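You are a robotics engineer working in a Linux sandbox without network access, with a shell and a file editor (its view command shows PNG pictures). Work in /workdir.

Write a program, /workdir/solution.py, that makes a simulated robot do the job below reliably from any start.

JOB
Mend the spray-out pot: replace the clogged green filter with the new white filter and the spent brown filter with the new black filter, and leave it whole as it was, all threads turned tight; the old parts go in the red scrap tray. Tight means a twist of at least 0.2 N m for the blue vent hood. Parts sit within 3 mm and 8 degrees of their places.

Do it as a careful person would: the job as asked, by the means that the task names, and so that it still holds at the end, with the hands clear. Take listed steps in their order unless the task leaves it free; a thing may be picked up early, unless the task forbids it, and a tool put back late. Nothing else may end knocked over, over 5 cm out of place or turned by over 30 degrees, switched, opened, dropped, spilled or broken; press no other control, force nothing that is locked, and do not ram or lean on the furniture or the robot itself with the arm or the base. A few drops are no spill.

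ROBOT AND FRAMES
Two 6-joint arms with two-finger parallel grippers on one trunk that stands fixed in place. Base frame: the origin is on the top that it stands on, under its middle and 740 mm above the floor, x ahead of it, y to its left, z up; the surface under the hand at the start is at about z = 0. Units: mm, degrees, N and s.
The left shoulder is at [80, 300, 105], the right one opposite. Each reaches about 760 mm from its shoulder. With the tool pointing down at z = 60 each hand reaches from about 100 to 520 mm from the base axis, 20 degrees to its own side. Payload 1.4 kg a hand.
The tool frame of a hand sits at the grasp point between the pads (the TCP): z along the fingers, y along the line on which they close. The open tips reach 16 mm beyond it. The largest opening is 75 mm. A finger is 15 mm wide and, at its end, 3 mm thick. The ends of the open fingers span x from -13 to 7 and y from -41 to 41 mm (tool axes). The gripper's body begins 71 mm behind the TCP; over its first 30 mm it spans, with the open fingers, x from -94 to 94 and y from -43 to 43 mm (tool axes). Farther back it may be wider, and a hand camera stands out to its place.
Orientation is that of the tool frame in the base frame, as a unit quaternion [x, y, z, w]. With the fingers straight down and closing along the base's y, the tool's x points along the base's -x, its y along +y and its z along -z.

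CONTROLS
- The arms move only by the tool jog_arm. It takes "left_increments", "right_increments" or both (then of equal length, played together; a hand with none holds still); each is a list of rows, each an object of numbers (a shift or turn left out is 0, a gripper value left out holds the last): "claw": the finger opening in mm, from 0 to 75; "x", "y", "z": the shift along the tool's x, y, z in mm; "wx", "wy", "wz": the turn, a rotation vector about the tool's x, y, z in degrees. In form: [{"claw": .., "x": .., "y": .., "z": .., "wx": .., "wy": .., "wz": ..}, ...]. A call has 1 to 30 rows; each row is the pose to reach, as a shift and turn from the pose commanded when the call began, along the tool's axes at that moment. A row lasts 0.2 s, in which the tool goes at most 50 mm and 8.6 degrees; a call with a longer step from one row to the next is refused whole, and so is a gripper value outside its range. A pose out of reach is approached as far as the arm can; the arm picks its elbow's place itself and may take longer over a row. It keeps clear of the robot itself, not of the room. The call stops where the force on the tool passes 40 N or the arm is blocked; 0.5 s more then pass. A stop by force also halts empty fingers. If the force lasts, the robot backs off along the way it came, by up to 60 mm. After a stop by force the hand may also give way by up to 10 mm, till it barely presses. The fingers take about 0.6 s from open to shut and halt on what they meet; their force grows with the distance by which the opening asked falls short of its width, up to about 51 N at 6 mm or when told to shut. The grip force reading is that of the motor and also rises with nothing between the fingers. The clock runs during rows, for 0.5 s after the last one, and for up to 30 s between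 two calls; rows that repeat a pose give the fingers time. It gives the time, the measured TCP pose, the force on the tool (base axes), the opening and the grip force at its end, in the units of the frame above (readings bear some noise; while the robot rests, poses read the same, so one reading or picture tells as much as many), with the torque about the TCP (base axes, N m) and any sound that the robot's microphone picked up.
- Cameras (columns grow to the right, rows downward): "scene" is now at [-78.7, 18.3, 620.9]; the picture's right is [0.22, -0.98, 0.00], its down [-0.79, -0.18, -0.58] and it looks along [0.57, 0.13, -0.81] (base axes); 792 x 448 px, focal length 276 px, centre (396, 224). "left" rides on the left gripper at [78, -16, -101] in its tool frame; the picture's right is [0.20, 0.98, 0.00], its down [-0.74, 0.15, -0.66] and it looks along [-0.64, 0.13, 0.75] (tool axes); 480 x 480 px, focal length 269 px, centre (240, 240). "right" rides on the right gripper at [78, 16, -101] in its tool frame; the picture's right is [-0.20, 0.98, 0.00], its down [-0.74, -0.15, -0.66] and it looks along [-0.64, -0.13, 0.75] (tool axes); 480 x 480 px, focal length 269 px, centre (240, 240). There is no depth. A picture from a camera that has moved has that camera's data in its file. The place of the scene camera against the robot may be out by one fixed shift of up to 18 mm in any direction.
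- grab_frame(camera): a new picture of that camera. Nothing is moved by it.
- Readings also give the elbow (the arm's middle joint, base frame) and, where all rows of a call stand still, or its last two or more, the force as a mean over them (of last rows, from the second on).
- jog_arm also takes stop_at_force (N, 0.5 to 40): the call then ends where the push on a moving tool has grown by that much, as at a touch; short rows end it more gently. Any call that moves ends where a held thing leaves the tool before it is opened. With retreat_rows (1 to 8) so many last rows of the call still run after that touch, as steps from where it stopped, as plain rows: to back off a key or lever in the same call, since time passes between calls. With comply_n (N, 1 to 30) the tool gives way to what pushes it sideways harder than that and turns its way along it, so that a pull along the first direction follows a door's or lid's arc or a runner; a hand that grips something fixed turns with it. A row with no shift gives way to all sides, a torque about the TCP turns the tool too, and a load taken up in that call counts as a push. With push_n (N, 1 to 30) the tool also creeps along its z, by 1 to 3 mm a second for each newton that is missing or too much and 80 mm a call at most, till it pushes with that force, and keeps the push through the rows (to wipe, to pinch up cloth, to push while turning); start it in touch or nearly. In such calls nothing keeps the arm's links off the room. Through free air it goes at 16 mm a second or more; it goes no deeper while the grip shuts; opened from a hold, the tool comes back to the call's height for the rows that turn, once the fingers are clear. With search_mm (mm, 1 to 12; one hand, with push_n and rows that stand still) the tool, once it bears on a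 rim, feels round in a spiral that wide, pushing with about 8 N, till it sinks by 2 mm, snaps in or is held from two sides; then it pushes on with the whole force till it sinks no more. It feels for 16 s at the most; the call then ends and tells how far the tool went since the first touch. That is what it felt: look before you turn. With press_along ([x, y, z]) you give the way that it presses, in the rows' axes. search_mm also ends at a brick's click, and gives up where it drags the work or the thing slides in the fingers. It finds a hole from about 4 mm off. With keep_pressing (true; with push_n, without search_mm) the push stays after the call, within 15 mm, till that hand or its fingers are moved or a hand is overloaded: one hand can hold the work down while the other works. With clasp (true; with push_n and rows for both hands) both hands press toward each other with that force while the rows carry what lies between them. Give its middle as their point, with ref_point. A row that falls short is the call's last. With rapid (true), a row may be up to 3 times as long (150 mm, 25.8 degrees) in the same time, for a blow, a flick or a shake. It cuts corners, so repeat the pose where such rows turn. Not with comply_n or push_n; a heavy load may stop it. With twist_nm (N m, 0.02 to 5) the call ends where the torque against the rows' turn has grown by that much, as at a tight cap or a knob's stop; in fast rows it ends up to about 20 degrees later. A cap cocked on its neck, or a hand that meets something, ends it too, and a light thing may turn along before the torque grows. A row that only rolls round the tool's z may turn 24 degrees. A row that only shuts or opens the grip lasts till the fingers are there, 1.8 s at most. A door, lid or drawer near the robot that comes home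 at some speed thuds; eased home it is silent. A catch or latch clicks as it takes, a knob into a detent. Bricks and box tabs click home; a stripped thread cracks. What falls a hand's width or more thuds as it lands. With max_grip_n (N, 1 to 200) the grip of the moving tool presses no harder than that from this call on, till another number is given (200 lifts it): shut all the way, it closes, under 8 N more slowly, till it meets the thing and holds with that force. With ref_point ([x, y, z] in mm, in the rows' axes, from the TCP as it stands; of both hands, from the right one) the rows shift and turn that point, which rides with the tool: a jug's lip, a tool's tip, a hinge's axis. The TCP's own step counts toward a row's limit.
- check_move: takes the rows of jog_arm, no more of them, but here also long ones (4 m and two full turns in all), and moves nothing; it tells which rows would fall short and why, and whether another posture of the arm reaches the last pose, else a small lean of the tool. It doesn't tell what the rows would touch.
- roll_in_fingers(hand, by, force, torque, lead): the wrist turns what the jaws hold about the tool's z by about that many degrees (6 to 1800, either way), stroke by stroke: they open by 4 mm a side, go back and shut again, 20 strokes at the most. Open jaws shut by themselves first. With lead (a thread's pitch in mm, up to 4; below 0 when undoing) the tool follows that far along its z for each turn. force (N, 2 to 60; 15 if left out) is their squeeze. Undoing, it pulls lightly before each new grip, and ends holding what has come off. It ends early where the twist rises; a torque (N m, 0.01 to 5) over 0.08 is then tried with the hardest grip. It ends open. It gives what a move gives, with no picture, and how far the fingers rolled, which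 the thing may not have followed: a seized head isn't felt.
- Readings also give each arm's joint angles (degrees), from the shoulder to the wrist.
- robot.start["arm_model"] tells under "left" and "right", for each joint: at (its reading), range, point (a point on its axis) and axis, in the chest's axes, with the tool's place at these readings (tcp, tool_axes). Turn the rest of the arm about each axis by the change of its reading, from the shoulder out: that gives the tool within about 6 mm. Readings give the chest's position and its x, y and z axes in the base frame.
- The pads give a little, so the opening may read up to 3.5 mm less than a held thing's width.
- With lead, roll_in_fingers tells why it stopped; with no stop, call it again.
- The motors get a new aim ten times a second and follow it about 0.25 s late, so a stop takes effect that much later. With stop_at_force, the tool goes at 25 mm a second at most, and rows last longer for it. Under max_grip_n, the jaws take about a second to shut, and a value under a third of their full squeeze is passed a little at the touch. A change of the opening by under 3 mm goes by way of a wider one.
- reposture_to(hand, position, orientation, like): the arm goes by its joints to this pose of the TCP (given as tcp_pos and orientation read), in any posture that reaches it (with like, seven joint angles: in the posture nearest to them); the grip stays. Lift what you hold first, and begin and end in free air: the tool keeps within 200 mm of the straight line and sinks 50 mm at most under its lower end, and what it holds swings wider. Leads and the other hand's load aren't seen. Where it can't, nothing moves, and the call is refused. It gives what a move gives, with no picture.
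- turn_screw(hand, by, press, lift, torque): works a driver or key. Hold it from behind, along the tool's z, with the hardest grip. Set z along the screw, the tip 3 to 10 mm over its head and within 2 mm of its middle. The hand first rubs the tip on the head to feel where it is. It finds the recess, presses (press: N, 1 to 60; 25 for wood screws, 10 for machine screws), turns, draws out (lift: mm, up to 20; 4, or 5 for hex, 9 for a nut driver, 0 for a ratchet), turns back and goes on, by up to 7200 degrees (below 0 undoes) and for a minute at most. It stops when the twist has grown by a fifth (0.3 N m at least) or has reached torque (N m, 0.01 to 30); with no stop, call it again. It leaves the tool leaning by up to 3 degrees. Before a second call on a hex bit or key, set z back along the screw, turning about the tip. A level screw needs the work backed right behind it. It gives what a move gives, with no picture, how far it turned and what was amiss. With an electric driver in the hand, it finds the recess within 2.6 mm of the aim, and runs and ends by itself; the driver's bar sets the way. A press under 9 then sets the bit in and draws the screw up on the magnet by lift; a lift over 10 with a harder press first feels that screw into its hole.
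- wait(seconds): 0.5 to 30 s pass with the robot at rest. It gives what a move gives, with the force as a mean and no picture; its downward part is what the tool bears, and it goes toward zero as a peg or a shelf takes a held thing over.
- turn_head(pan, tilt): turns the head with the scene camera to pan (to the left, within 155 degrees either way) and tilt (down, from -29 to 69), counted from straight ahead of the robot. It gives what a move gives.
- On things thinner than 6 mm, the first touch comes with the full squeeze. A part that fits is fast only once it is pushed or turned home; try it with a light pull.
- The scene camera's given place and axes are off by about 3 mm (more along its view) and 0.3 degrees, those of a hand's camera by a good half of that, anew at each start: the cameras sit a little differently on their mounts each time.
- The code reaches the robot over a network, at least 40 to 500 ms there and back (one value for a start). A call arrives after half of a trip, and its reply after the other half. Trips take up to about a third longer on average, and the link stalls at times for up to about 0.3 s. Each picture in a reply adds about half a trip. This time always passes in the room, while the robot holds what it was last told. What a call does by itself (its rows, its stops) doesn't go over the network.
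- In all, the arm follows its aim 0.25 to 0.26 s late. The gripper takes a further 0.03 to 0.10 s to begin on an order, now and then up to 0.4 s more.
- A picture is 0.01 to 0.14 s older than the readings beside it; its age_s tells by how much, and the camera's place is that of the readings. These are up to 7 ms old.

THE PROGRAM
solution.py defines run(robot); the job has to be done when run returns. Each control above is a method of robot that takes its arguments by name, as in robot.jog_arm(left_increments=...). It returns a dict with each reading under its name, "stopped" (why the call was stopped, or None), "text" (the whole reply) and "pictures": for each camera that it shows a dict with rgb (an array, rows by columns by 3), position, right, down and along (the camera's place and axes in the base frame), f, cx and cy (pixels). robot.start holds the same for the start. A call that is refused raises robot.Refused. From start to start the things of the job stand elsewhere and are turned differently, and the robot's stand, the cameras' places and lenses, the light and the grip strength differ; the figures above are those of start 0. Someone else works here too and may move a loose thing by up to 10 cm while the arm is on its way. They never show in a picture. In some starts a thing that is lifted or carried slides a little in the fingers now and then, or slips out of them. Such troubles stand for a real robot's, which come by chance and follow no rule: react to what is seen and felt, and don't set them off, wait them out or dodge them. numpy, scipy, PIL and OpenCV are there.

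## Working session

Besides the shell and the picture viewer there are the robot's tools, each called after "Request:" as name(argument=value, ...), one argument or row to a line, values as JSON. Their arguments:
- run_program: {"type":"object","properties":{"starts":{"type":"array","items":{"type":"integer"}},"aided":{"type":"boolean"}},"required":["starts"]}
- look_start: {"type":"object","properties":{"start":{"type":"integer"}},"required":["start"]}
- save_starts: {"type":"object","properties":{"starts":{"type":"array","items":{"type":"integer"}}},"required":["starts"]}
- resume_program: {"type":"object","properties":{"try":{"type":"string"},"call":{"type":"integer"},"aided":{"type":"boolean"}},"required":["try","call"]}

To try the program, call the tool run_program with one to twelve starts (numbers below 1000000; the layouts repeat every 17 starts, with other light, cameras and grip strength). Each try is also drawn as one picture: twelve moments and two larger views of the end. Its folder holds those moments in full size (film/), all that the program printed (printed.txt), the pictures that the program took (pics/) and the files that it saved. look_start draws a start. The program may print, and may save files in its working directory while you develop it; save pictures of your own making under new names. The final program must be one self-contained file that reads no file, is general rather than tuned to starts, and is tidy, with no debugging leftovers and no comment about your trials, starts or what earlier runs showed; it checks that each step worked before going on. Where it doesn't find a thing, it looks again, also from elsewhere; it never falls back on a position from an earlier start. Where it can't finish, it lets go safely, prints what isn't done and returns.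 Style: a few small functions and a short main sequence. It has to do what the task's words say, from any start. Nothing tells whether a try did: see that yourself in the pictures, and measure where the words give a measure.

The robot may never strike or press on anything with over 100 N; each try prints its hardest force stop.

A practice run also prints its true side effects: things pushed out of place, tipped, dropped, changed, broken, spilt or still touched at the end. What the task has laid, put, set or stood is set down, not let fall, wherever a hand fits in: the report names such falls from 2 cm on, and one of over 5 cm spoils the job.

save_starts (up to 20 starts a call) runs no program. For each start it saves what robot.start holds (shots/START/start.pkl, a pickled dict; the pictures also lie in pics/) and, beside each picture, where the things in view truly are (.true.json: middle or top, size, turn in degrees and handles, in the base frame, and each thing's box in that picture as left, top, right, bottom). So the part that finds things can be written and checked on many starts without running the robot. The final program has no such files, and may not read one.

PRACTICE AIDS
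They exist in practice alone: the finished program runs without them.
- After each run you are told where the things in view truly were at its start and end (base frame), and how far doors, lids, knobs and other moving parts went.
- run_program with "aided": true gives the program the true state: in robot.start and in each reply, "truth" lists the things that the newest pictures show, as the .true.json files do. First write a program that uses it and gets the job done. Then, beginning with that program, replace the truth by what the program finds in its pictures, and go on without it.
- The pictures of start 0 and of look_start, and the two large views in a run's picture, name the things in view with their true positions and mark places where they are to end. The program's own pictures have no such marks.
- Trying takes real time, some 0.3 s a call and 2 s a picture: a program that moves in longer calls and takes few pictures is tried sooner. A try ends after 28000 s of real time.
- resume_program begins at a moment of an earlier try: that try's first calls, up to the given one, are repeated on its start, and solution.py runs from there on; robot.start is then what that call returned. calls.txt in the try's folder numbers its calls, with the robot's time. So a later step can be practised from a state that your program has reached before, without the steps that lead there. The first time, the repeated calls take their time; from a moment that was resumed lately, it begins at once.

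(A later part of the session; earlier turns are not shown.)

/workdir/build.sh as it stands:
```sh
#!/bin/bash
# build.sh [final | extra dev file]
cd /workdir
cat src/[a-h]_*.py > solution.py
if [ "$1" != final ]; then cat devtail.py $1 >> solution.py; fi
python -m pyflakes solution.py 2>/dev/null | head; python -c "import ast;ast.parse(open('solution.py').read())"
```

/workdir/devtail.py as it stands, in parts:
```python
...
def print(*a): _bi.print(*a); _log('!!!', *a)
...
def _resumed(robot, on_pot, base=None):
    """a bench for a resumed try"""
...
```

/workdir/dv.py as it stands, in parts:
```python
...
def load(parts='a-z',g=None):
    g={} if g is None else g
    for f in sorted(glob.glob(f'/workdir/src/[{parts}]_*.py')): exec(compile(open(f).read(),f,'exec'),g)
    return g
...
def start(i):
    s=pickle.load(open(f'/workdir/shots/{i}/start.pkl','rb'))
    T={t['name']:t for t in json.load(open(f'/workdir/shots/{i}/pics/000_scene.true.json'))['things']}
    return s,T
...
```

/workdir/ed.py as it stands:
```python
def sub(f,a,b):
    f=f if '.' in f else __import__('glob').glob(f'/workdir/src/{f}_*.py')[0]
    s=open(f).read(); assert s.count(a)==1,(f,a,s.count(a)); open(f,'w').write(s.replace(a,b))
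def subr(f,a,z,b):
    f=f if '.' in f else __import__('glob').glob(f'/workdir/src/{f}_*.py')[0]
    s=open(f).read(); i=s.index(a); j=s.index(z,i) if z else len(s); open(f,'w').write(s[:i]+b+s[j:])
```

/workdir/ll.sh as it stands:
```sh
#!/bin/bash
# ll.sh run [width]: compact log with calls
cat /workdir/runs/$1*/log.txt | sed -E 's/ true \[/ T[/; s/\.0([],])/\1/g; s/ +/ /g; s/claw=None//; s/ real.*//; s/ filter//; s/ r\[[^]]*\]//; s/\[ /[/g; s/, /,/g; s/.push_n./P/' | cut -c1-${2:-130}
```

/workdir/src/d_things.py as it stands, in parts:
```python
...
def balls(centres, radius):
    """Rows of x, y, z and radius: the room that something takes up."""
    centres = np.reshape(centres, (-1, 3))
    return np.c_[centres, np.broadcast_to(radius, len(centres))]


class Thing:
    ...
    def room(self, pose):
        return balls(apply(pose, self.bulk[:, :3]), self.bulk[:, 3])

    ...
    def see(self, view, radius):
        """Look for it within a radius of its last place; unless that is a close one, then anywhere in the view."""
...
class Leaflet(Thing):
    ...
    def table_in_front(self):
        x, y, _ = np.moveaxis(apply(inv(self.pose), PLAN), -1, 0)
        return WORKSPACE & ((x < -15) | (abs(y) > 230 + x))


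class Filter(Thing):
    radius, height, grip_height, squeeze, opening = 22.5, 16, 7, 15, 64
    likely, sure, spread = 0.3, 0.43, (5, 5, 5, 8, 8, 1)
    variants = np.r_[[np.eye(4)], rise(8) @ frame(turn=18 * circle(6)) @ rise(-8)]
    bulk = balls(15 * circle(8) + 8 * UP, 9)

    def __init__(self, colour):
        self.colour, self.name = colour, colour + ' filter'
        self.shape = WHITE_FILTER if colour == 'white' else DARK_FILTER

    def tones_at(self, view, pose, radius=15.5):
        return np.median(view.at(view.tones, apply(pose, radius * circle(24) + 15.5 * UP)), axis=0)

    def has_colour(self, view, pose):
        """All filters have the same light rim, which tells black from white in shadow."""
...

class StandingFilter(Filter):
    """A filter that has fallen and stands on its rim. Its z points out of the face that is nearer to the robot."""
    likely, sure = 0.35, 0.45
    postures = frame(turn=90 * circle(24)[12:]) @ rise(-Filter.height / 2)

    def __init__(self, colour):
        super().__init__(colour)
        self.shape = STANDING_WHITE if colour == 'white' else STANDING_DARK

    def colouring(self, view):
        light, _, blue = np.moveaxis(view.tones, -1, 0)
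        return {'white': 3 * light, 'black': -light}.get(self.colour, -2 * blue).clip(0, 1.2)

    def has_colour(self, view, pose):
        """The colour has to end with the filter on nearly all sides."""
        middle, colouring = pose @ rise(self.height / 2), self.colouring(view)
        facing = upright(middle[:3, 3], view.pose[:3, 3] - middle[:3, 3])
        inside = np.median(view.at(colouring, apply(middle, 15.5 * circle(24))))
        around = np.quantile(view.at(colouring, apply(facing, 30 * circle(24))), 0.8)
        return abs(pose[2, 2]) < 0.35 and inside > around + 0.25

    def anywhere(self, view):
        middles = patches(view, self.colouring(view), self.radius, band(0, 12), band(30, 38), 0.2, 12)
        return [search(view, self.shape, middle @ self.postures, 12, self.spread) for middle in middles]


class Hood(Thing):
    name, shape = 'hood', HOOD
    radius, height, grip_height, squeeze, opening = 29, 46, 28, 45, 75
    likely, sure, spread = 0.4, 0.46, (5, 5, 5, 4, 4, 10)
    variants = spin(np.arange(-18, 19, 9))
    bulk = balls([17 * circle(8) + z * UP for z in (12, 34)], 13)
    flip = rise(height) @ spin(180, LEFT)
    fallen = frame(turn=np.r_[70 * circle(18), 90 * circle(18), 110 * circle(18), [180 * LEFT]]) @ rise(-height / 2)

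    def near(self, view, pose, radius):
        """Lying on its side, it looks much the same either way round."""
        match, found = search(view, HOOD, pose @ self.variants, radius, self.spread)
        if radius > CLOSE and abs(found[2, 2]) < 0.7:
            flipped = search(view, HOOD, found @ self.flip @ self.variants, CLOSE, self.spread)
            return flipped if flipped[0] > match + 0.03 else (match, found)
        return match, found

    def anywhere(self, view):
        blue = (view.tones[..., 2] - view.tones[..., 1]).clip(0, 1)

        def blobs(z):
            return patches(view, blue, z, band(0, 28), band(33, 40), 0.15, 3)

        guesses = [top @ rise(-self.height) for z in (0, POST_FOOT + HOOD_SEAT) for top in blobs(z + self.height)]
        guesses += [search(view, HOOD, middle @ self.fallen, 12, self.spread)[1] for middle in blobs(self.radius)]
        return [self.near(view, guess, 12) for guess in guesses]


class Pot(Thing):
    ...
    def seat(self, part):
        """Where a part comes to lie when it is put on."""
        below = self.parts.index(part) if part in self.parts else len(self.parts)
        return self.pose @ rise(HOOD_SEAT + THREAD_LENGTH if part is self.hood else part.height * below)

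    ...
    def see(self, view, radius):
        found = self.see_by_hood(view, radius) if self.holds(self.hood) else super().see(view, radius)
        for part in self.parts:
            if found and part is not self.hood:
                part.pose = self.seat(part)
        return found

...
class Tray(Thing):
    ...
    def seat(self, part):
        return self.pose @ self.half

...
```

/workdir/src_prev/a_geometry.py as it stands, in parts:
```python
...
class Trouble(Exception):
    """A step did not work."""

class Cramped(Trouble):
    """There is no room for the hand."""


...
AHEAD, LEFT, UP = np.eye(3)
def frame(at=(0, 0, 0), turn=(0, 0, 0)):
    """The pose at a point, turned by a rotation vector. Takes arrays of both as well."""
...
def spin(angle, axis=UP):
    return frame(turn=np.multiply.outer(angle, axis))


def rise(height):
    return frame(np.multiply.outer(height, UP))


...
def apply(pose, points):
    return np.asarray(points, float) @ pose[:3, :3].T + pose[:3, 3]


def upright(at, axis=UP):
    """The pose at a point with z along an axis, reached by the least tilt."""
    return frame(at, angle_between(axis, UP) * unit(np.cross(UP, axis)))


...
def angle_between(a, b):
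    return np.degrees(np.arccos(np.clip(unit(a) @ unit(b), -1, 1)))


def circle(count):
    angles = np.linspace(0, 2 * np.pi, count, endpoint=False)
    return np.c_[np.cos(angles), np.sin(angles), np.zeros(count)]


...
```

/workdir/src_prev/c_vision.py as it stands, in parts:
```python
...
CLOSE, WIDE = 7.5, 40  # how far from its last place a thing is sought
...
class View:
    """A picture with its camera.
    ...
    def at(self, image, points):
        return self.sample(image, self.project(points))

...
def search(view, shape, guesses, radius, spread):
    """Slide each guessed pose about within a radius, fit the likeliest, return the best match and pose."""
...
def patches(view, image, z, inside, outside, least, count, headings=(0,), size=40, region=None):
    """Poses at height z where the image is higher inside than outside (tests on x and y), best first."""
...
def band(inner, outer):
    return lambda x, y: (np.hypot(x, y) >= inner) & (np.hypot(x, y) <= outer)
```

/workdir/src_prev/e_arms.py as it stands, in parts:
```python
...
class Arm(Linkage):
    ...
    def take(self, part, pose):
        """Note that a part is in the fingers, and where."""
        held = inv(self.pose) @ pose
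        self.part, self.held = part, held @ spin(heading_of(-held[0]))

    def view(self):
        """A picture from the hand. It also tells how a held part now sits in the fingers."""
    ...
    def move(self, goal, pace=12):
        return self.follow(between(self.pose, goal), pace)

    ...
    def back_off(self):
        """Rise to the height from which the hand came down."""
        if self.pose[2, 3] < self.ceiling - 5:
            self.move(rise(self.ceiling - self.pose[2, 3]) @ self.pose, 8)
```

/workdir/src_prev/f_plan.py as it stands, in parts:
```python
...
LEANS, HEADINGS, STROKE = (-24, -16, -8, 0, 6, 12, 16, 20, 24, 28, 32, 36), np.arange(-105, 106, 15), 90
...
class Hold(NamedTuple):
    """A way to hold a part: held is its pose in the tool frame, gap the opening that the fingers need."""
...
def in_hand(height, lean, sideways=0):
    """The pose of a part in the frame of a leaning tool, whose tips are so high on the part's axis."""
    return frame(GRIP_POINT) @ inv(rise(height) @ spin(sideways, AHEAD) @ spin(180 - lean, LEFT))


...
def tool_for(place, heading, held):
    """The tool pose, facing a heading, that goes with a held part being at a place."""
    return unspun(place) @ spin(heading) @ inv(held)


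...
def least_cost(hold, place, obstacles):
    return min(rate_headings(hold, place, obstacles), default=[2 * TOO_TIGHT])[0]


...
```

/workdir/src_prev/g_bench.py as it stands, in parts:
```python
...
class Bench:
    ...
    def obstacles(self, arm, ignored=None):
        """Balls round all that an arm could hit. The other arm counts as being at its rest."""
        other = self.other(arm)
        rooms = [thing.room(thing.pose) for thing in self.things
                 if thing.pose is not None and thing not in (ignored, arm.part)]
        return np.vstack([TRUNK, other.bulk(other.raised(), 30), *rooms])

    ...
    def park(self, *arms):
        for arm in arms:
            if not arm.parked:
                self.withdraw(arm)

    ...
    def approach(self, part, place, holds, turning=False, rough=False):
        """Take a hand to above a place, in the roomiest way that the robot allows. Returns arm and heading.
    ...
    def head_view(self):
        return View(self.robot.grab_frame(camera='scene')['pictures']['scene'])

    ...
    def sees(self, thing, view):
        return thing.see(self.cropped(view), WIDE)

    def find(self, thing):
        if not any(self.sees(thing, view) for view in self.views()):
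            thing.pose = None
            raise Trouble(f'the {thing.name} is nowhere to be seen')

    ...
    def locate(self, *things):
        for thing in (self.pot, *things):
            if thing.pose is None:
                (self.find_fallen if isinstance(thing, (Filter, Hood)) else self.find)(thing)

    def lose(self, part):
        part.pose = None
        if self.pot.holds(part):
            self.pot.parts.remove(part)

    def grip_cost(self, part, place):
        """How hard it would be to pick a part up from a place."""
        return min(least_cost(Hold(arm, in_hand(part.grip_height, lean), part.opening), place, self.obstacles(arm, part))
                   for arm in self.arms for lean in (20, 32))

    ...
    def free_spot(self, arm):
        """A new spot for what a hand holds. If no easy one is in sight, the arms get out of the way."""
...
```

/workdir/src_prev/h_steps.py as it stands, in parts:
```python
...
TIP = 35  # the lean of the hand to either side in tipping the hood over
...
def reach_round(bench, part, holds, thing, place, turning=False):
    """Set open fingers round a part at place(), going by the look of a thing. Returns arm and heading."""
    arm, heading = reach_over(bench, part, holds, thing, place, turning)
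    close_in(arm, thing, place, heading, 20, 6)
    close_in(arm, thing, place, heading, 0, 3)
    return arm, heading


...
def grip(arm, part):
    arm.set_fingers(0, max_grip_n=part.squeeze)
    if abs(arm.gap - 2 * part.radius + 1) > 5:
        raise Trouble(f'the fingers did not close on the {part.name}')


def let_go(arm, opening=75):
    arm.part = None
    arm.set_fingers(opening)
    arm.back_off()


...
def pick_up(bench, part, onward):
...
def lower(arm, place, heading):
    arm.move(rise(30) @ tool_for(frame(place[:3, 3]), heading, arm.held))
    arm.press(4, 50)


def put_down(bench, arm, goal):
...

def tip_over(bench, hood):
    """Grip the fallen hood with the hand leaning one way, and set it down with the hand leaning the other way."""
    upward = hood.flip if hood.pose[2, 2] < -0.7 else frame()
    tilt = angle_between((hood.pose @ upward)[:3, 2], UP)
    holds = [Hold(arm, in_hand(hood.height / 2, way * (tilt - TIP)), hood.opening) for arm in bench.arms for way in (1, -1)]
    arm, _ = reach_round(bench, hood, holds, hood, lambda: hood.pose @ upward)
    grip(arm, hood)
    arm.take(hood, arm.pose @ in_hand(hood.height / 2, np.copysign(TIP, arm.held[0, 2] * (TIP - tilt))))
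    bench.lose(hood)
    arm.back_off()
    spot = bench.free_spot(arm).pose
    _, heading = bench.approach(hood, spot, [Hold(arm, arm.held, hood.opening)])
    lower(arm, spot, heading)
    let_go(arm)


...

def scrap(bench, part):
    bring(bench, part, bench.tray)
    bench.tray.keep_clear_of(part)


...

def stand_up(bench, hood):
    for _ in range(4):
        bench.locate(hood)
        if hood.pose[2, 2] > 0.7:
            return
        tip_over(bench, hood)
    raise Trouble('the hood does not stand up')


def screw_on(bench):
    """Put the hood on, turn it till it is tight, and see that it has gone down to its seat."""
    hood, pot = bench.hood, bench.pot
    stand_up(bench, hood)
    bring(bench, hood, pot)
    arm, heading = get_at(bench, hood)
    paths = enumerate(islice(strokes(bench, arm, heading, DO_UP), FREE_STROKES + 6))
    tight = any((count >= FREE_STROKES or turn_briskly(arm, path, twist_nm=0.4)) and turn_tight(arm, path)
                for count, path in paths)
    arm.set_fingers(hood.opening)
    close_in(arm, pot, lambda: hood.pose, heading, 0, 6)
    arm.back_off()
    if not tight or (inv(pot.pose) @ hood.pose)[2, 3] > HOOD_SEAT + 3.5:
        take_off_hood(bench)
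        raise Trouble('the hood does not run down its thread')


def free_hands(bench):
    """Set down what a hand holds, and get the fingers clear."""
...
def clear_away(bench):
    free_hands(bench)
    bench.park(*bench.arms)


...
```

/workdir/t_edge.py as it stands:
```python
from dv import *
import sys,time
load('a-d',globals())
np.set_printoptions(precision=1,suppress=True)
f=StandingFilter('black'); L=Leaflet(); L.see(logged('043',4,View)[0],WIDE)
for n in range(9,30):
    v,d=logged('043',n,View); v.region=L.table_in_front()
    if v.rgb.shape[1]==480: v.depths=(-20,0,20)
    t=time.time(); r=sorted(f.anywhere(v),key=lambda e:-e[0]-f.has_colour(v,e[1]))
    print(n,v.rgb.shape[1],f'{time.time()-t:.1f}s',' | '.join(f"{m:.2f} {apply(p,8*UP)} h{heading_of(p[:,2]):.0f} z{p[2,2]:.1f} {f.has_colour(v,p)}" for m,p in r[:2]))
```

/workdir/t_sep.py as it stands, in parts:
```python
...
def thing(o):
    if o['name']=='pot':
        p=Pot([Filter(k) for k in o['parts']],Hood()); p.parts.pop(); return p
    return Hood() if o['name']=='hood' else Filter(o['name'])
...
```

View /workdir/pics/z.png

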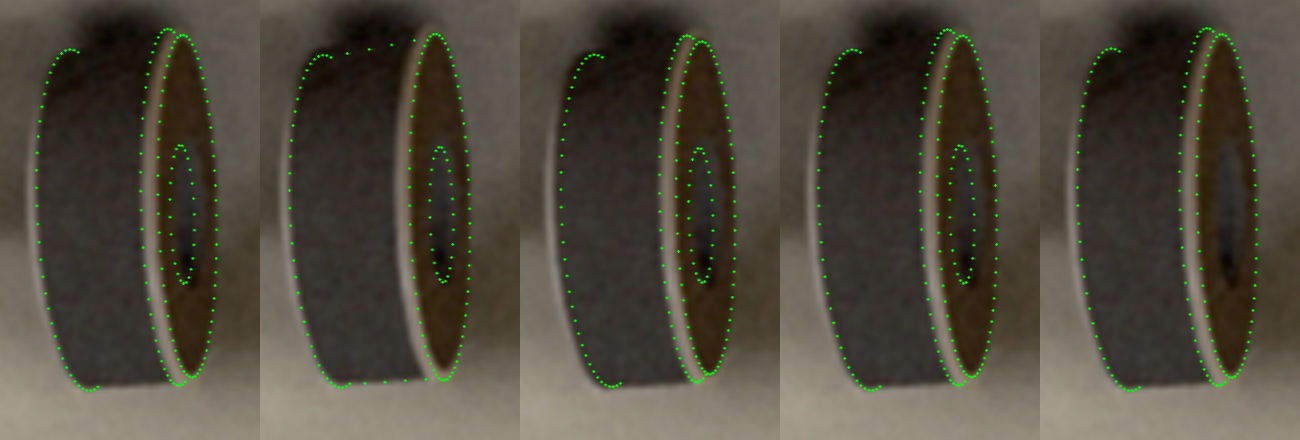

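```bash
cd /workdir; cp src_prev/b_shapes.py src/; python - <<'E'
from ed import *
subr('d','class StandingFilter','class Hood','''class StandingFilter(Filter):
    """A filter that has fallen and stands on its rim. Its shape holds for the face that is turned to the camera."""
    likely, sure = 0.4, 0.5
    flip = rise(Filter.height) @ spin(180, LEFT)
    postures = frame(turn=90 * circle(24)) @ rise(-Filter.height / 2)

    def faces(self, view, pose):
        return apply(inv(pose), view.pose[:3, 3])[2] > self.height / 2

    def colouring(self, view):
        light, _, blue = np.moveaxis(view.tones, -1, 0)
        return {'white': 3 * light, 'black': -light}.get(self.colour, -2 * blue).clip(0, 1.2)

    def has_colour(self, view, pose):
        """The colour has to end with the filter on nearly all sides."""
        middle, colouring = pose @ rise(self.height / 2), self.colouring(view)
        square_on = upright(middle[:3, 3], view.pose[:3, 3] - middle[:3, 3])
        inside = np.median(view.at(colouring, apply(middle, 15.5 * circle(24))))
        around = np.quantile(view.at(colouring, apply(square_on, 30 * circle(24))), 0.8)
        return abs(pose[2, 2]) < 0.3 and inside > around + 0.25

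    def near(self, view, pose, radius):
        flip = frame() if self.faces(view, pose) else self.flip
        match, found = super().near(view, pose @ flip, radius)
        return match, found @ flip

    def anywhere(self, view):
        middles = patches(view, self.colouring(view), self.radius, band(0, 12), band(30, 38), 0.2, 12)
        return [search(view, self.shape, [pose for pose in middle @ self.postures if self.faces(view, pose)], 15, self.spread)
                for middle in middles]


''')
E
export OMP_NUM_THREADS=1 OPENBLAS_NUM_THREADS=1; python t_edge.py | head -12; cat > t_edge4.py <<'E'
from dv import *
import sys,time,pickle,json
load('a-d',globals())
np.set_printoptions(precision=0,suppress=True)
for s in range(17):
    st=pickle.load(open(f'shots/{s}/start.pkl','rb')); v=View(st['pictures']['scene'])
    L=Leaflet(); L.see(v,WIDE); v.region=L.table_in_front()
    tr=json.load(open(f'shots/{s}/pics/000_scene.true.json'))
    tr=tr if isinstance(tr,list) else tr['things']
    out=[]
    for c in ('black','white','brown'):
        f=StandingFilter(c)
        for m,p in f.anywhere(v):
            if m>0.42 and f.has_colour(v,p):
                q=apply(p,8*UP); t=min((t for t in tr if 'centre' in t),key=lambda t:norm(q[:2]-t['centre'][:2]))
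                out.append(f"{c} {m:.2f} {q} ({t['name'][:9]} {norm(q[:2]-t['centre'][:2]):.0f})")
    print(s,' | '.join(out))
E
python t_edge4.py
```

```text
9 480 3.3s 0.66 [155.  204.2  22.3] h151 z0.0 True | 0.66 [155.3 204.4  22.1] h151 z0.0 True
10 480 3.3s 0.68 [155.5 205.   22. ] h151 z0.0 True | 0.68 [155.4 204.9  22.1] h151 z0.0 True
11 792 2.5s 0.47 [ 435.9 -412.2   21.4] h-140 z-0.3 True | 0.36 [ 285.7 -172.9   23.3] h-109 z0.0 True
12 792 2.5s 0.65 [153.3 202.3  20.8] h153 z-0.0 True | 0.46 [ 435.8 -412.    21.2] h-141 z-0.3 True
13 480 0.2s 
14 792 2.5s 0.66 [152.5 201.5  22.5] h153 z-0.0 True | 0.47 [ 435.8 -412.2   21.2] h-140 z-0.3 True
15 480 1.9s 0.28 [ 303.1 -146.    18.6] h21 z-0.1 False | 0.27 [ 300.2 -139.2   23.1] h22 z-0.1 False
16 792 2.5s 0.46 [ 445.9 -424.9   21.8] h-139 z-0.3 True | 0.44 [ 23.1 362.2  20.5] h177 z-0.2 True
17 480 5.0s 0.33 [ 20.3 -14.9  24.3] h-1 z-0.1 True | 0.31 [ 19.8 -17.1  22.2] h-1 z-0.1 True
18 792 2.6s 0.65 [153.3 202.2  20.7] h153 z-0.0 True | 0.46 [ 439.  -415.8   20.8] h-140 z-0.3 True
19 480 5.4s 0.45 [ 316.9 -110.    20.5] h-44 z0.1 True | 0.35 [347.  -78.5   9. ] h-47 z-0.0 True
20 792 2.6s 0.64 [153.3 202.3  20.8] h153 z-0.0 True | 0.38 [ 140.8 -370.9   21.4] h-150 z-0.1 True
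0 black 0.49 [299. 279.  20.] (black fil 8) | black 0.47 [139. 310.  20.] (filter bo 125) | white 0.69 [337. 383.  25.] (white fil 4)
1 white 0.69 [417. 288.  25.] (white fil 17) | brown 0.44 [322.  52.  26.] (spray-out 30)
2 black 0.42 [524. 417.  21.] (white fil 159) | white 0.44 [191. -49.  19.] (red scrap 28)
3 white 0.43 [305. 333.  21.] (white fil 5)
4 white 0.46 [221.  -7.  20.] (white fil 2)
5 
6 black 0.42 [333.  12.  25.] (black fil 7) | black 0.43 [143. 319.  21.] (filter bo 149) | white 0.46 [204. 102.  22.] (white fil 5) | white 0.46 [204. 102.  22.] (white fil 5) | white 0.71 [ 293. -288.   19.] (red scrap 32) | brown 0.42 [457. 556.  23.] (filter bo 421)
7 white 0.65 [273. 336.  25.] (white fil 9)
8 
9 black 0.45 [505. 406.  20.] (white fil 223) | white 0.66 [378. 232.  23.] (white fil 14) | white 0.66 [378. 232.  23.] (white fil 14)
10 
11 
12 black 0.44 [ 342. -226.   21.] (red scrap 100) | white 0.43 [330. 277.  18.] (white fil 22)
13 
14 black 0.42 [140. 328.  20.] (filter bo 96) | white 0.67 [408. 382.  26.] (white fil 10)
15 black 0.43 [380. 220.  20.] (black fil 5) | black 0.50 [519. 433.  22.] (black fil 256) | white 0.44 [223. 116.  18.] (white fil 8)
16 white 0.47 [166.  68.  21.] (white fil 3)
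```

```bash
cd /workdir; python - <<'E'
from ed import *
sub('d',"""    likely, sure = 0.4, 0.5
    flip = rise(Filter.height) @ spin(180, LEFT)
""","""    likely, sure = 0.4, 0.55
""")
sub('d',"""    bulk = balls(15 * circle(8) + 8 * UP, 9)
""","""    bulk = balls(15 * circle(8) + 8 * UP, 9)
    flip = rise(height) @ spin(180, LEFT)
""")
subr('h','def tip_over','def scrap','''def tip_over(bench, part):
    """Grip a fallen part with the hand leaning one way, and set it down with the hand leaning the other way."""
    upward = part.flip if part.pose[2, 2] < -0.7 else frame()
    tilt = angle_between((part.pose @ upward)[:3, 2], UP)
    holds = [Hold(arm, in_hand(part.height / 2, way * (tilt - TIP)), part.opening) for arm in bench.arms for way in (1, -1)]
    arm, _ = reach_round(bench, part, holds, part, lambda: part.pose @ upward)
    grip(arm, part)
    arm.take(part, arm.pose @ in_hand(part.height / 2, np.copysign(TIP, arm.held[0, 2] * (TIP - tilt))))
    bench.lose(part)
    arm.back_off()
    spot = bench.free_spot(arm).pose
    _, heading = bench.approach(part, spot, [Hold(arm, arm.held, part.opening)])
    lower(arm, spot, heading)
    let_go(arm)


def as_it_lies(bench, part):
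    """Find a part. A filter that lies flat nowhere is sought on its rim."""
    try:
        bench.locate(part)
    except Trouble:
        if part is bench.hood:
            raise
        part = StandingFilter(part.colour)
        bench.find(part)
    return part


def set_upright(bench, part):
    for _ in range(4):
        found = as_it_lies(bench, part)
        if found.pose[2, 2] > 0.7:
            return
        tip_over(bench, found)
    raise Trouble(f'the {part.name} does not stay upright')


def bring(bench, part, goal):
    """Take a part to the pot or the tray."""
    set_upright(bench, part)
    bench.locate(goal)
    if not goal.holds(part):
        put_down(bench, pick_up(bench, part, goal.seat(part)), goal)


''')
subr('h','def stand_up','def screw_on','')
sub('h',"    stand_up(bench, hood)\n","")
E
cat > exp14.py <<'E'
def dev_run(robot):
    b=_resumed(robot,['white'],base=611)
    b.hood.pose=None
    view=b.head_view()
    for th in (b.leaflet,b.pot,b.board,b.hood,b.tray): b.sees(th,view)
    for arm in b.arms: arm.outward = -arm.sign * b.leaflet.pose[:3, 1]
    b.park(*b.arms)
    f=StandingFilter('black'); b.find(f)
    tip_over(b,f)
    b.park(*b.arms)
    b.find(b.black)
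E
./build.sh exp14.py; sed -n '166,172p;196,202p' runs/043_start611/calls.txt
```

```text
166 343.4 s jog_arm
167 343.5 s grab_frame
168 347.6 s jog_arm
169 348.6 s wait
170 348.8 s grab_frame
171 348.9 s grab_frame
172 349.1 s grab_frame
196 428.6 s grab_frame
197 431.9 s grab_frame
198 435.3 s grab_frame
199 441.7 s jog_arm
200 441.8 s grab_frame
201 445.3 s grab_frame
202 450.3 s jog_arm
```

```bash
cd /workdir; cat > exp14.py <<'E'
def dev_run(robot):
    b=_resumed(robot,['white'],base=611)
    b.hood.pose=None
    view=b.head_view()
    for th in (b.leaflet,b.pot,b.board,b.hood,b.tray): b.sees(th,view)
    for arm in b.arms: arm.outward = -arm.sign * b.leaflet.pose[:3, 1]
    b.park(*b.arms)
    for _ in range(2):
        try:
            free_hands(b); bring(b,b.black,b.pot); break
        except Trouble as t: print(t)
    clear_away(b)
E
./build.sh exp14.py
```

```text
(no output)
```

Request:
resume_program(
  try="043_start611",
  call=199,
)

```text
start 611: the program ran to its end; ended at 595 s after 58 calls; force stops 0; side effects: none; picture: runs/047_start611/film.png
truly, at the start (base frame, mm): spray-out pot middle [248.0, -90.0, 71.0], turned -68.0 degrees; white filter middle [168.0, 70.0, 17.0], turned 128.0 degrees; black filter middle [127.0, 208.0, 13.0], turned -162.0 degrees; blue vent hood middle [262.0, -125.0, 121.0], turned -68.0 degrees; scrap tray top [413.0, -321.0, 4.0], turned -81.0 degrees; red scrap tray middle [413.0, -321.0, 11.0], turned -81.0 degrees; red bead middle [619.0, -382.0, 7.0], turned -44.0 degrees; spray-out pot leaflet middle [438.0, 77.0, 133.0], turned -39.0 degrees; filter board middle [103.0, 110.0, 7.0], turned -48.0 degrees
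truly, at the end (base frame, mm): spray-out pot middle [248.0, -90.0, 71.0], turned -67.0 degrees; white filter middle [262.0, -124.0, 114.0], turned 113.0 degrees; black filter middle [156.0, 200.0, 21.0], turned -116.0 degrees; blue vent hood middle [113.0, -124.0, 23.0], turned 68.0 degrees; clogged green filter middle [407.0, -284.0, 12.0], turned -154.0 degrees; spent brown filter middle [419.0, -359.0, 12.0], turned -152.0 degrees; scrap tray top [413.0, -321.0, 4.0], turned -81.0 degrees; red scrap tray middle [413.0, -321.0, 11.0], turned -81.0 degrees; brass key peg middle [124.0, -396.0, 11.0], turned -44.0 degrees; spray-out pot leaflet middle [438.0, 77.0, 133.0], turned -39.0 degrees; filter board middle [103.0, 110.0, 7.0], turned -48.0 degrees; red bead middle [619.0, -382.0, 7.0], turned -44.0 degrees
there is no room for a hand with the black filter
there is no room for a hand with the black filter
```

```bash
cd /workdir; R=$(ls runs | tail -1); echo $R; ./ll.sh $R 140 | grep -v "NO black" | tail -70
```

```text
047_start611
 v4 #5 leaflet m=0.92 [374.9 -1. 10.5] t[-0. 0.2] h51 
 v4 #5 pot m=0.72 [255.1 -127.9 116.5] t[-0.2 0.1] h-69 
 v4 #5 board m=-1.00 [97.5 110. 9. ] t[0. 0.] h132 
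 v4 #5 hood m=0.73 [106.1 -127.5 7.7] t[0.1 0.1] h0 
 v4 #5 scrap tray m=-1.00 [407.5 -325. 0. ] t[0. 0.] h-80 
 #6 t468 l n1  p[270.3 299.1 208.5] e[0.3 -0.9 -1.5] F[-0.3,0.6,1.6] T[0,0.02,0.02] g64.0 
 #7 t469 r n1  p[270.1 -300.8 208.9] e[0.1 -0.8 -1.1] F[1.6,0.9,3.1] T[0,0,0] g54.9 
== free_hands [] #7
== bring ['black','pot'] #7
 #8 t471 r n2 claw=64 p[270.1 -301.1 208.9] e[-0. -0.3 0. ] F[0.6,0.2,-0.8] T[0.04,-0.01,0.02] g63.9 
 #10 t473 r n7  p[252.8 -132.4 214.5] e[-0.1 -2.7 0.3] F[-3,-2,-2.9] T[-0.02,-0.06,-0.05] g63.9 
 approach right lean 20 side 0 heading 41 rel 0 to [255.2 -127.8 132.5]
 v5 #11 held black m=0.29 [258.5 -108.7 118.7] t[17.5 -14.4] h-69 tones [-26. 1. 1.] rim -67
 #14 t485 r n7  p[269.6 -295.6 209.6] e[-0.4 4.4 -0.4] F[2.3,0.7,2.9] T[0.01,0.05,0.02] g63.9 
 #17 t491 l n9  p[242.8 196.7 210.3] e[0.9 1.7 0.3] F[0.4,0.8,2] T[0.05,0.05,-0.03] g64.0 
 #20 t497 l n8  p[150.1 110.6 210.8] e[1.4 0.9 0.8] F[0.5,0.1,2.4] T[0.02,0.02,-0.01] g64.0 
 #23 t507 l n13  p[266.1 297.6 209.9] e[-3.9 -2.4 -0.1] F[-0.2,-0.6,1.4] T[0,0.05,0.05] g64.0 
 #26 t515 r n5  p[243.3 -197.5 210.9] e[1.4 -2.5 0.9] F[-0.4,-0.6,-1.6] T[0,0.01,0] g63.9 
 #29 t523 r n6  p[149.6 -111.2 210.7] e[0.9 -1.5 0.7] F[0.1,-0.1,0.2] T[0,-0.02,-0.01] g63.9 
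 #32 t533 r n11  p[269.7 -298.3 209.3] e[-0.3 1.7 -0.7] F[1.9,-0.7,0.8] T[0.03,-0.01,0.06] g63.9 
 v20 #33 black m=0.65 [160.5 198.7 20.9] t[-40.6 -80.8] h64 tones [-119. 10. -9.] rim -57
== tip_over ['black'] #33
!!! there is no room for a hand with the black
== free_hands [] #33
== bring ['black','pot'] #33
 #35 t539 r n7  p[256.5 -129.6 216. ] e[3.6 0.1 1.8] F[-1.1,-0.5,-2.2] T[0.01,-0.01,-0.04] g63.9 
 approach right lean 20 side 0 heading 41 rel 0 to [255.2 -127.8 132.5]
 v21 #36 held black m=0.30 [258.7 -108.5 118.6] t[18.1 -14. ] h-69 tones [-26. 1. 2.] rim -74
 #39 t550 r n7  p[270.1 -302.4 210. ] e[0.1 -2.4 -0. ] F[-0.7,0.2,-0.4] T[0.04,0.01,-0.03] g63.9 
 #42 t556 l n9  p[245.4 194.1 210.2] e[3.5 -0.9 0.2] F[-1.2,0.5,1] T[0.01,0.04,0.04] g64.0 
 #45 t562 l n8  p[148.6 111.3 210. ] e[-0.1 1.6 0. ] F[-0.1,0.4,0.2] T[0.02,0.03,-0.06] g64.0 
 #48 t571 l n13  p[268. 299.6 210. ] e[-2. -0.4 0. ] F[-0.8,-0.2,1.3] T[0.01,0.04,0.02] g64.0 
 #51 t578 r n5  p[243.4 -195.9 209.4] e[1.5 -0.9 -0.6] F[2,0.9,2.5] T[-0.03,0.01,-0.04] g63.9 
 #54 t586 r n6  p[146.5 -107.8 208.8] e[-2.3 1.9 -1.2] F[-0.2,-0.3,0.1] T[0.02,-0.02,-0.03] g63.9 
 #57 t595 r n11  p[270.1 -297.3 211.7] e[0.1 2.7 1.7] F[0.3,0.2,0.3] T[-0.01,-0.02,0.01] g63.9 
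 v36 #58 black m=0.65 [160.5 198.7 20.9] t[-40.6 -80.9] h64 tones [-121. 9. -12.] rim -57
== tip_over ['black'] #58
!!! there is no room for a hand with the black
== free_hands [] #58
end
```

```bash
cd /workdir; cp src_prev/h_steps.py src/; python - <<'E'
from ed import *
sub('a','''class Cramped(Trouble):''','''class Missing(Trouble):
    """A thing is not to be seen."""


class Cramped(Trouble):''')
sub('g',"raise Trouble(f'the {thing.name} is nowhere","raise Missing(f'the {thing.name} is nowhere")
sub('d',"""    flip = rise(height) @ spin(180, LEFT)

    def __init__(self, colour)""","""
    def __init__(self, colour)""")
sub('d',"""    likely, sure = 0.4, 0.55
""","""    likely, sure = 0.4, 0.55
    flip = rise(Filter.height) @ spin(180, LEFT)
""")
sub('d','''    def faces(self, view, pose):''','''    def beside(self, distance):
        """The place on the table that is so far from it along its axis."""
        return frame(apply(self.pose, (self.height / 2 + distance) * UP) - self.radius * UP)

    def faces(self, view, pose):''')
subr('h','def bring(','def scrap(','''def lay_flat(bench, part):
    """Find a filter on its rim and push it over with shut fingers, to the side that leaves more room."""
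    standing = StandingFilter(part.colour)
    bench.find(standing)
    pokes = [Hold(arm, in_hand(1.5 * part.radius, lean), 0) for arm, lean in product(bench.arms, LEANS)]

    def cost(way):
        start = min(least_cost(poke, standing.beside(-22 * way), bench.obstacles(poke.arm)) for poke in pokes)
        return 2 * start + bench.grip_cost(part, standing.beside(30 * way))

    way = min((1, -1), key=cost)
    arm, heading = reach_round(bench, standing, pokes, standing, lambda: standing.beside(-22 * way))
    arm.move(tool_for(standing.beside(8 * way), heading, arm.held), 3)
    arm.back_off()
    part.pose = standing.beside(30 * way)


def bring(bench, part, goal):
    """Take a part to the pot or the tray."""
    bench.locate(goal)
    try:
        bench.locate(part)
    except Missing:
        lay_flat(bench, part)
    if not goal.holds(part):
        put_down(bench, pick_up(bench, part, goal.seat(part)), goal)


''')
E
cat > exp14.py <<'E'
def dev_run(robot):
    b=_resumed(robot,['white'],base=611)
    b.hood.pose=None
    view=b.head_view()
    for th in (b.leaflet,b.pot,b.board,b.hood,b.tray): b.sees(th,view)
    for arm in b.arms: arm.outward = -arm.sign * b.leaflet.pose[:3, 1]
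    b.park(*b.arms)
    lay_flat(b,b.black)
    for _ in range(2):
        try:
            free_hands(b); bring(b,b.black,b.pot); break
        except Trouble as t: print(t)
    clear_away(b)
E
./build.sh exp14.py
```

```text
(no output)
```

Request:
resume_program(
  try="043_start611",
  call=199,
)

```text
start 611: the program ran to its end; ended at 612 s after 97 calls; force stops 0; side effects: none; picture: runs/048_start611/film.png
truly, at the start (base frame, mm): spray-out pot middle [248.0, -90.0, 71.0], turned -68.0 degrees; white filter middle [168.0, 70.0, 17.0], turned 128.0 degrees; black filter middle [127.0, 208.0, 13.0], turned -162.0 degrees; blue vent hood middle [262.0, -125.0, 121.0], turned -68.0 degrees; scrap tray top [413.0, -321.0, 4.0], turned -81.0 degrees; red scrap tray middle [413.0, -321.0, 11.0], turned -81.0 degrees; red bead middle [619.0, -382.0, 7.0], turned -44.0 degrees; spray-out pot leaflet middle [438.0, 77.0, 133.0], turned -39.0 degrees; filter board middle [103.0, 110.0, 7.0], turned -48.0 degrees
truly, at the end (base frame, mm): spray-out pot middle [248.0, -90.0, 71.0], turned -67.0 degrees; white filter middle [262.0, -124.0, 114.0], turned 113.0 degrees; black filter middle [262.0, -124.0, 130.0], turned 168.0 degrees; blue vent hood middle [113.0, -124.0, 23.0], turned 68.0 degrees; clogged green filter middle [407.0, -284.0, 12.0], turned -154.0 degrees; spent brown filter middle [419.0, -359.0, 12.0], turned -152.0 degrees; scrap tray top [413.0, -321.0, 4.0], turned -81.0 degrees; red scrap tray middle [413.0, -321.0, 11.0], turned -81.0 degrees; spray-out pot leaflet middle [439.0, 72.0, 133.0], turned -38.0 degrees; filter board middle [103.0, 110.0, 7.0], turned -48.0 degrees; red bead middle [619.0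, -382.0, 7.0], turned -44.0 degrees
there is no room for a hand with the black filter
```

```bash
cd /workdir; R=$(ls runs | tail -1); echo $R; ./ll.sh $R 140 | grep -v "NO black" | sed -n 6,50p
```

```text
048_start611
 #6 t469 l n1  p[270.5 299.1 208.6] e[0.5 -0.9 -1.4] F[-1,0.8,0.4] T[-0.02,0.04,-0.01] g64.0 
 #7 t470 r n1  p[270.6 -301.3 210.2] e[0.6 -1.3 0.2] F[2.1,1.7,1.4] T[0.03,-0.01,0.02] g54.9 
 v5 #8 black m=0.65 [160.5 198.7 20.8] t[-40.5 -80.8] h64 tones [-119. 9. -11.] rim -55
 #9 t474 l n2 claw=0 p[271.1 299.2 208.3] e[0.6 0.1 -0.3] F[-1,0.4,-2.5] T[0.01,0.03,0.02] g0.0 
 #11 t480 l n23  p[132.7 210.5 108.2] e[1. 1.1 1.7] F[-1.5,1.8,-1] T[-0.01,0,0.03] g0.0 
 approach left lean -8 side 0 heading -125 rel -75 to [133.6 212.1 -1.9]
 v6 #12 black m=0.76 [161. 190.6 18.4] t[-44. -77.5] h59 tones [-144. 28. -41.] rim -44
 #14 t483 l n4  p[133.2 202.3 63.1] e[0.2 -0.4 0.4] F[1.2,0.1,1.2] T[0.03,0.04,-0.01] g0.0 
 v7 #15 black m=0.68 [161.7 190.9 19. ] t[-43.8 -77.7] h59 tones [-144. 31. -44.] rim -44
 #16 t484 l n2  p[133. 202.7 44. ] e[-0.7 -0.3 0.7] F[0.6,-0.1,1.8] T[0.05,0.04,-0.01] g0.0 
 v8 #17 black m=0.57 [162.7 191.5 19.9] t[-43.6 -77.9] h59 tones [-177. 30. -35.] rim -60
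 #18 t487 l n11  p[160.6 189. 42.2] e[-0.2 0.2 -1.6] F[-0.9,1.9,-0.8] T[-0.01,0.03,0.03] g0.0 
 #19 t490 l n8  p[159.9 186.1 104.4] e[-0.7 -2.9 -0.3] F[0.1,1.7,-3] T[-0.02,-0.03,-0.03] g0.0 
== free_hands [] #19
 #20 t491 l n2 claw=0 p[159.9 185.8 104.5] e[-0. -0.3 0.1] F[1.2,1.7,-1.1] T[-0.04,0,0] g0.0 
== bring ['black','pot'] #20
== pick_up ['black'] #20
== draw_out ['black'] #20
 #22 t497 l n22  p[181.5 174.2 91.5] e[1.5 -0.1 2. ] F[-0.5,0.4,0.9] T[-0.05,0.08,0] g0.0 
 approach left lean 15 side 30 heading -44 rel 0 to [181.9 180.8 -2.9]
 v9 #23 black m=0.67 [176.1 192. 0.5] t[1.6 1.9] h-0 tones [-126. 3. 6.] rim -17
 #25 t500 l n3  p[178.6 186.4 91.3] e[1.4 2. -1.4] F[-0.8,2.8,-1] T[-0.03,-0.05,-0.02] g0.0 
 approach left lean 15 side 30 heading -28 rel 15 to [176.1 192. 0.5]
 v10 #26 black m=0.67 [173.1 193.4 0.2] t[1.5 2.9] h-0 tones [-124. 1. 6.] rim -28
 #28 t504 l n4  p[174.6 186.7 52. ] e[-0.1 0.8 1.6] F[-0.3,-0.2,0.9] T[0.03,-0.02,0.04] g0.0 
 v11 #29 black m=0.70 [174.3 192.2 0.2] t[1.3 2.7] h0 tones [-131. 0. 7.] rim -28
 #30 t505 l n2  p[175.1 183.9 33.4] e[-0.8 -0.8 -1. ] F[0.2,-0.5,1.7] T[0.05,-0.03,-0.05] g0.0 
 #31 t507 l n7  {P: 3} p[175.9 184.6 30.2] e[0.8 0.7 -3.2] F[-0.1,-1,2.4] T[-0.06,0,0.03] g0.0 
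 #32 t509 l n6  {P: 3} p[176. 184.7 30.1] e[0.1 0.1 -0.1] F[-0.6,-3.3,5.9] T[-0.04,0.03,0.04] g0.0 
 #33 t512 l n10  {P: 3} p[167.7 188.1 27.2] e[0.5 -1.3 -2.9] F[1.6,-1.5,0.2] T[0.06,-0.03,-0.06] g0.0 
 #34 t515 l n15  {P: 3} p[133.2 212.6 22.8] e[3.4 1.9 -4.4] F[2,-3.2,4.4] T[-0.03,-0.1,-0.06] g0.0 
 #35 t518 l n9  p[131.1 210.3 88.7] e[-2.1 -2.3 -3.7] F[0.2,-0.2,-2.1] T[-0.06,-0.03,-0.01] g0.0 
 #36 t519 l n2 claw=30 {'max_grip_n': 200} p[131.2 210.5 89.6] e[0.1 0.2 0.9] F[-0.5,0.5,-0.4] T[-0.06,-0.04,-0.02] g30.0 
 #37 t520 l n2 claw=64 p[130.8 210.1 89.5] e[-0.4 -0.4 -0.1] F[0.6,-0.7,0.4] T[0,-0.01,-0.02] g64.0 
 check left no: [140.3 219.1 18.5] lean 24 rel 87 n22 (row 21: the arm would meet the robot's body; short by 34.0 mm and 0.0 degrees; no cle
 #40 t526 l n23  p[137.6 221.8 81.6] e[-2.7 2.7 1.1] F[1.5,1.3,1.1] T[0.06,0.03,-0.1] g64.0 
 approach left lean -24 side 0 heading 41 rel 90 to [135.3 214.7 0.2]
 v12 #41 black m=0.52 [135.3 211.2 2.1] t[6.4 -1.1] h-0 tones [-26. -2. 9.] rim 62
 check left no: [130.2 208.2 21. ] lean 31 rel 59 n22 (row 21: the arm would meet the robot's body; short by 33.0 mm and 0.0 degrees; no cle
 check left no: [131.4 207.4 21.2] lean 28 rel 75 n22 (row 21: the arm would meet the robot's body; short by 29.0 mm and 0.0 degrees; no cle
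 check left no: [138.4 210.7 21.7] lean 21 rel -104 n22 (row 19: the arm would meet the robot's body; short by 6.0 mm and 129.0 degrees; no 
 check left no: [132.2 207.7 21.5] lean 24 rel 75 n22 (row 21: the arm would meet the robot's body; short by 28.0 mm and 0.0 degrees; no cle
 check left no: [129.4 208.1 20.6] lean 35 rel 59 n22 (row 21: the arm would meet the robot's body; short by 40.0 mm and 1.0 degrees; no cle
 #48 t534 l n18  p[132.8 207.9 82.6] e[-2.2 -1. -1.4] F[0,0.6,2.4] T[-0.04,0.07,-0.05] g64.0 
 approach left lean 6 side 0 heading -5 rel 45 to [135.3 211.2 2.1]
```

```bash
cd /workdir; ./ll.sh 048 140 | grep -v "NO black\|check left" | sed -n 45,100p
```

```text
 v13 #49 black m=0.69 [136.5 213.6 -2. ] t[-0.2 1.8] h-1 tones [-111. 0. 9.] rim -32
 #51 t538 l n4  p[139. 215.2 38.2] e[1.8 1.5 0.1] F[-1.1,-0.8,1.3] T[0.04,0,0.02] g64.0 
 v14 #52 black m=0.67 [136.9 212.7 -0.9] t[-0.5 1.3] h-1 tones [-114. -2. 11.] rim -43
 #53 t540 l n2  p[138.7 211.7 19.2] e[1.2 -1.2 -0. ] F[0.3,0.9,1.5] T[0.03,0,-0.06] g64.0 
 v15 #54 black m=0.65 [136.7 212.9 -0.9] t[-0.5 1.2] h-1 tones [-107. -3. 12.] rim -46
 #55 t542 l n2 claw=0 {'max_grip_n': 15} p[138.2 211.2 19.2] e[-0.5 -0.5 -0. ] F[0.6,-1.2,0.1] T[0.01,-0.02,-0.03] g43.9 
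 held black at [0. 0. 0.1] lean 6.0 side 0.0
 #56 t544 l n8  p[139.6 210.1 80.6] e[1.4 -1.1 0.5] F[-0.9,-0.5,-1.3] T[0,-0.02,0.03] g43.9 
== put_down ['pot'] #56
!!! there is no room for a hand with the black
== free_hands [] #56
== put_down ['free spot'] #57
 #59 t550 l n15  p[119.3 82.2 82.4] e[-0.7 2.3 0.3] F[0.2,4.2,-2.1] T[0.02,-0.01,0.03] g43.9 
 approach left lean 6 side 0 heading -90 rel -15 to [120. 80. 0.]
 v17 #60 held black m=0.60 [118.7 82.5 63.5] t[-1.1 -0.3] h-90 tones [-152. 2. 3.] rim -48
 held black at [0.2 -0.6 -1.3] lean 4.9 side -0.1
 #62 t551 l n3  p[121.1 79.4 48.6] e[0.4 0.1 -0.2] F[0.6,-0.3,0.6] T[0.05,-0.01,0.04] g43.9 
 #63 t557 l n27  {P: 4} p[120.5 79.7 28.9] e[-0.6 0.3 -19.7] F[-1,0.6,6.3] T[-0.02,0.06,-0.03] g43.9 
 #64 t562 l n18  {P: 4} p[120.4 79.7 28.8] e[-0.1 0. -0.1] F[-0.3,-1.5,7.3] T[-0.03,0.09,0.01] g43.9 
 #65 t563 l n2 claw=55.0 p[121.6 78.6 30.2] e[1.2 -1.1 -2.6] F[-0.6,0.4,-1.4] T[-0.03,0.01,0] g55.0 
 #66 t565 l n7  p[121.5 78.4 81.6] e[-0.1 -0.2 0.8] F[-1,0.7,-3] T[0,-0.03,-0.01] g55.0 
 v18 #67 black m=0.66 [119.9 79.5 8.7] t[-0.5 0.7] h-90 tones [-134. 3. 4.] rim -37
== bring ['black','pot'] #67
== pick_up ['black'] #67
 #68 t570 l n21  p[268.7 302.9 210.5] e[-1.3 2.9 0.5] F[-0.1,0.2,1.4] T[0,0.08,0.03] g55.0 
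 #69 t571 r n2 claw=64 p[269.8 -301.2 209.1] e[-0.8 0.1 -1.1] F[0.8,-0.9,0.8] T[0.02,0.06,-0.03] g63.9 
 #71 t577 r n21  p[116.5 75. 89.9] e[-3.1 -1.7 -0.6] F[-0.1,-0.3,1.5] T[-0.06,-0.01,0.04] g63.9 
 approach right lean 20 side 0 heading 81 rel 0 to [119.9 79.5 8.7]
 v19 #72 black m=0.69 [103.7 106.8 20.6] t[4.1 1.6] h-90 tones [-129. 1. 6.] rim -42
 #74 t580 r n4  p[106.3 101.2 102.5] e[1.6 -1.2 0.4] F[-0.7,-4.4,-2] T[0.03,-0.03,-0.07] g63.9 
 approach right lean 20 side 0 heading 99 rel 15 to [103.7 106.8 20.6]
 v20 #75 black m=0.68 [100.8 107.7 20.1] t[4.3 1.6] h-90 tones [-120. -0. 7.] rim -23
 #77 t584 r n4  p[102.9 102.2 58.9] e[1. -1. -0.6] F[1.2,1.3,2.2] T[-0.05,0,0] g63.9 
 v21 #78 black m=0.70 [101.7 103.9 20.6] t[4.5 1.3] h-90 tones [-175. 6. 3.] rim -82
 #79 t586 r n2  p[102.3 100. 41.2] e[-0.3 0.6 1.2] F[0,-0.2,1.8] T[-0.03,-0.02,0.01] g63.9 
 v22 #80 black m=0.69 [102. 101.9 21.2] t[4. 1.7] h-90 tones [-242. 12. -8.] rim -112
 #81 t588 r n2 claw=0 {'max_grip_n': 15} p[102. 101. 40.6] e[-0.3 1. -0.6] F[-0.7,-2.4,-0.3] T[0,0.02,-0.02] g44.2 
 held black at [-0. 0. -0.] lean 20.0 side -0.0
 #82 t590 r n8  p[102.9 102. 99. ] e[0.9 1. -2.5] F[-0.1,0.3,-1.9] T[0.06,0.03,0.01] g44.2 
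== put_down ['pot'] #82
 #84 t594 r n15  p[251.9 -129.9 215.7] e[-1.2 -0.1 1.8] F[-1,-0.5,-1.7] T[0.07,-0.02,0.08] g44.2 
 approach right lean 20 side -0 heading 41 rel 0 to [255.3 -127.9 132.2]
 v23 #85 held black m=0.68 [251.3 -130.5 196.9] t[0. 0.6] h42 tones [-218. 3. 2.] rim -87
 held black at [3.3 -0.2 -2.1] lean 20.5 side -0.2
 v23 #85 pot m=0.58 [260.5 -108.6 114.6] t[4.1 -1.6] h-69 
 slack right [0. 0.9 0.7 1.8 1.5 -0.5] pot [255. -123.7 105.5] t[0.6 -0.1] h-69
== put_on_post ['black'] #86
 #87 t598 r n3  p[255.5 -126.7 175.8] e[0. -3.2 -1.6] F[2.6,1.7,2.2] T[-0.05,0.01,0.03] g43.6 
 v24 #88 held black m=0.68 [255.3 -126.9 156.3] t[-0.2 -0.1] h41 tones [-246. 1. 2.] rim -96
 held black at [3.1 0. -1.3] lean 20.2 side -0.1
 v24 #88 pot m=0.54 [254. -122.8 105.2] t[1.1 -0.4] h-69 
 #89 t600 r n1  p[253.7 -122.8 168.3] e[-0.3 0.5 1.5] F[3.1,1.3,2.6] T[-0.04,-0.01,0] g43.6 
 v25 #90 held black m=0.69 [254. -122.6 148.9] t[1.2 -0.5] h41 tones [-245. 5. -2.] rim -78
 held black at [2.9 -0.3 -1.4] lean 20.3 side -0.2
 v25 #90 pot m=0.58 [253.8 -122.5 105.6] t[1.1 -0.4] h-69 
 #91 t601 r n1  p[254.2 -123.3 162.5] e[0.9 0.1 0.5] F[2.6,1.8,1.7] T[-0.04,0.02,-0.04] g43.6 
```

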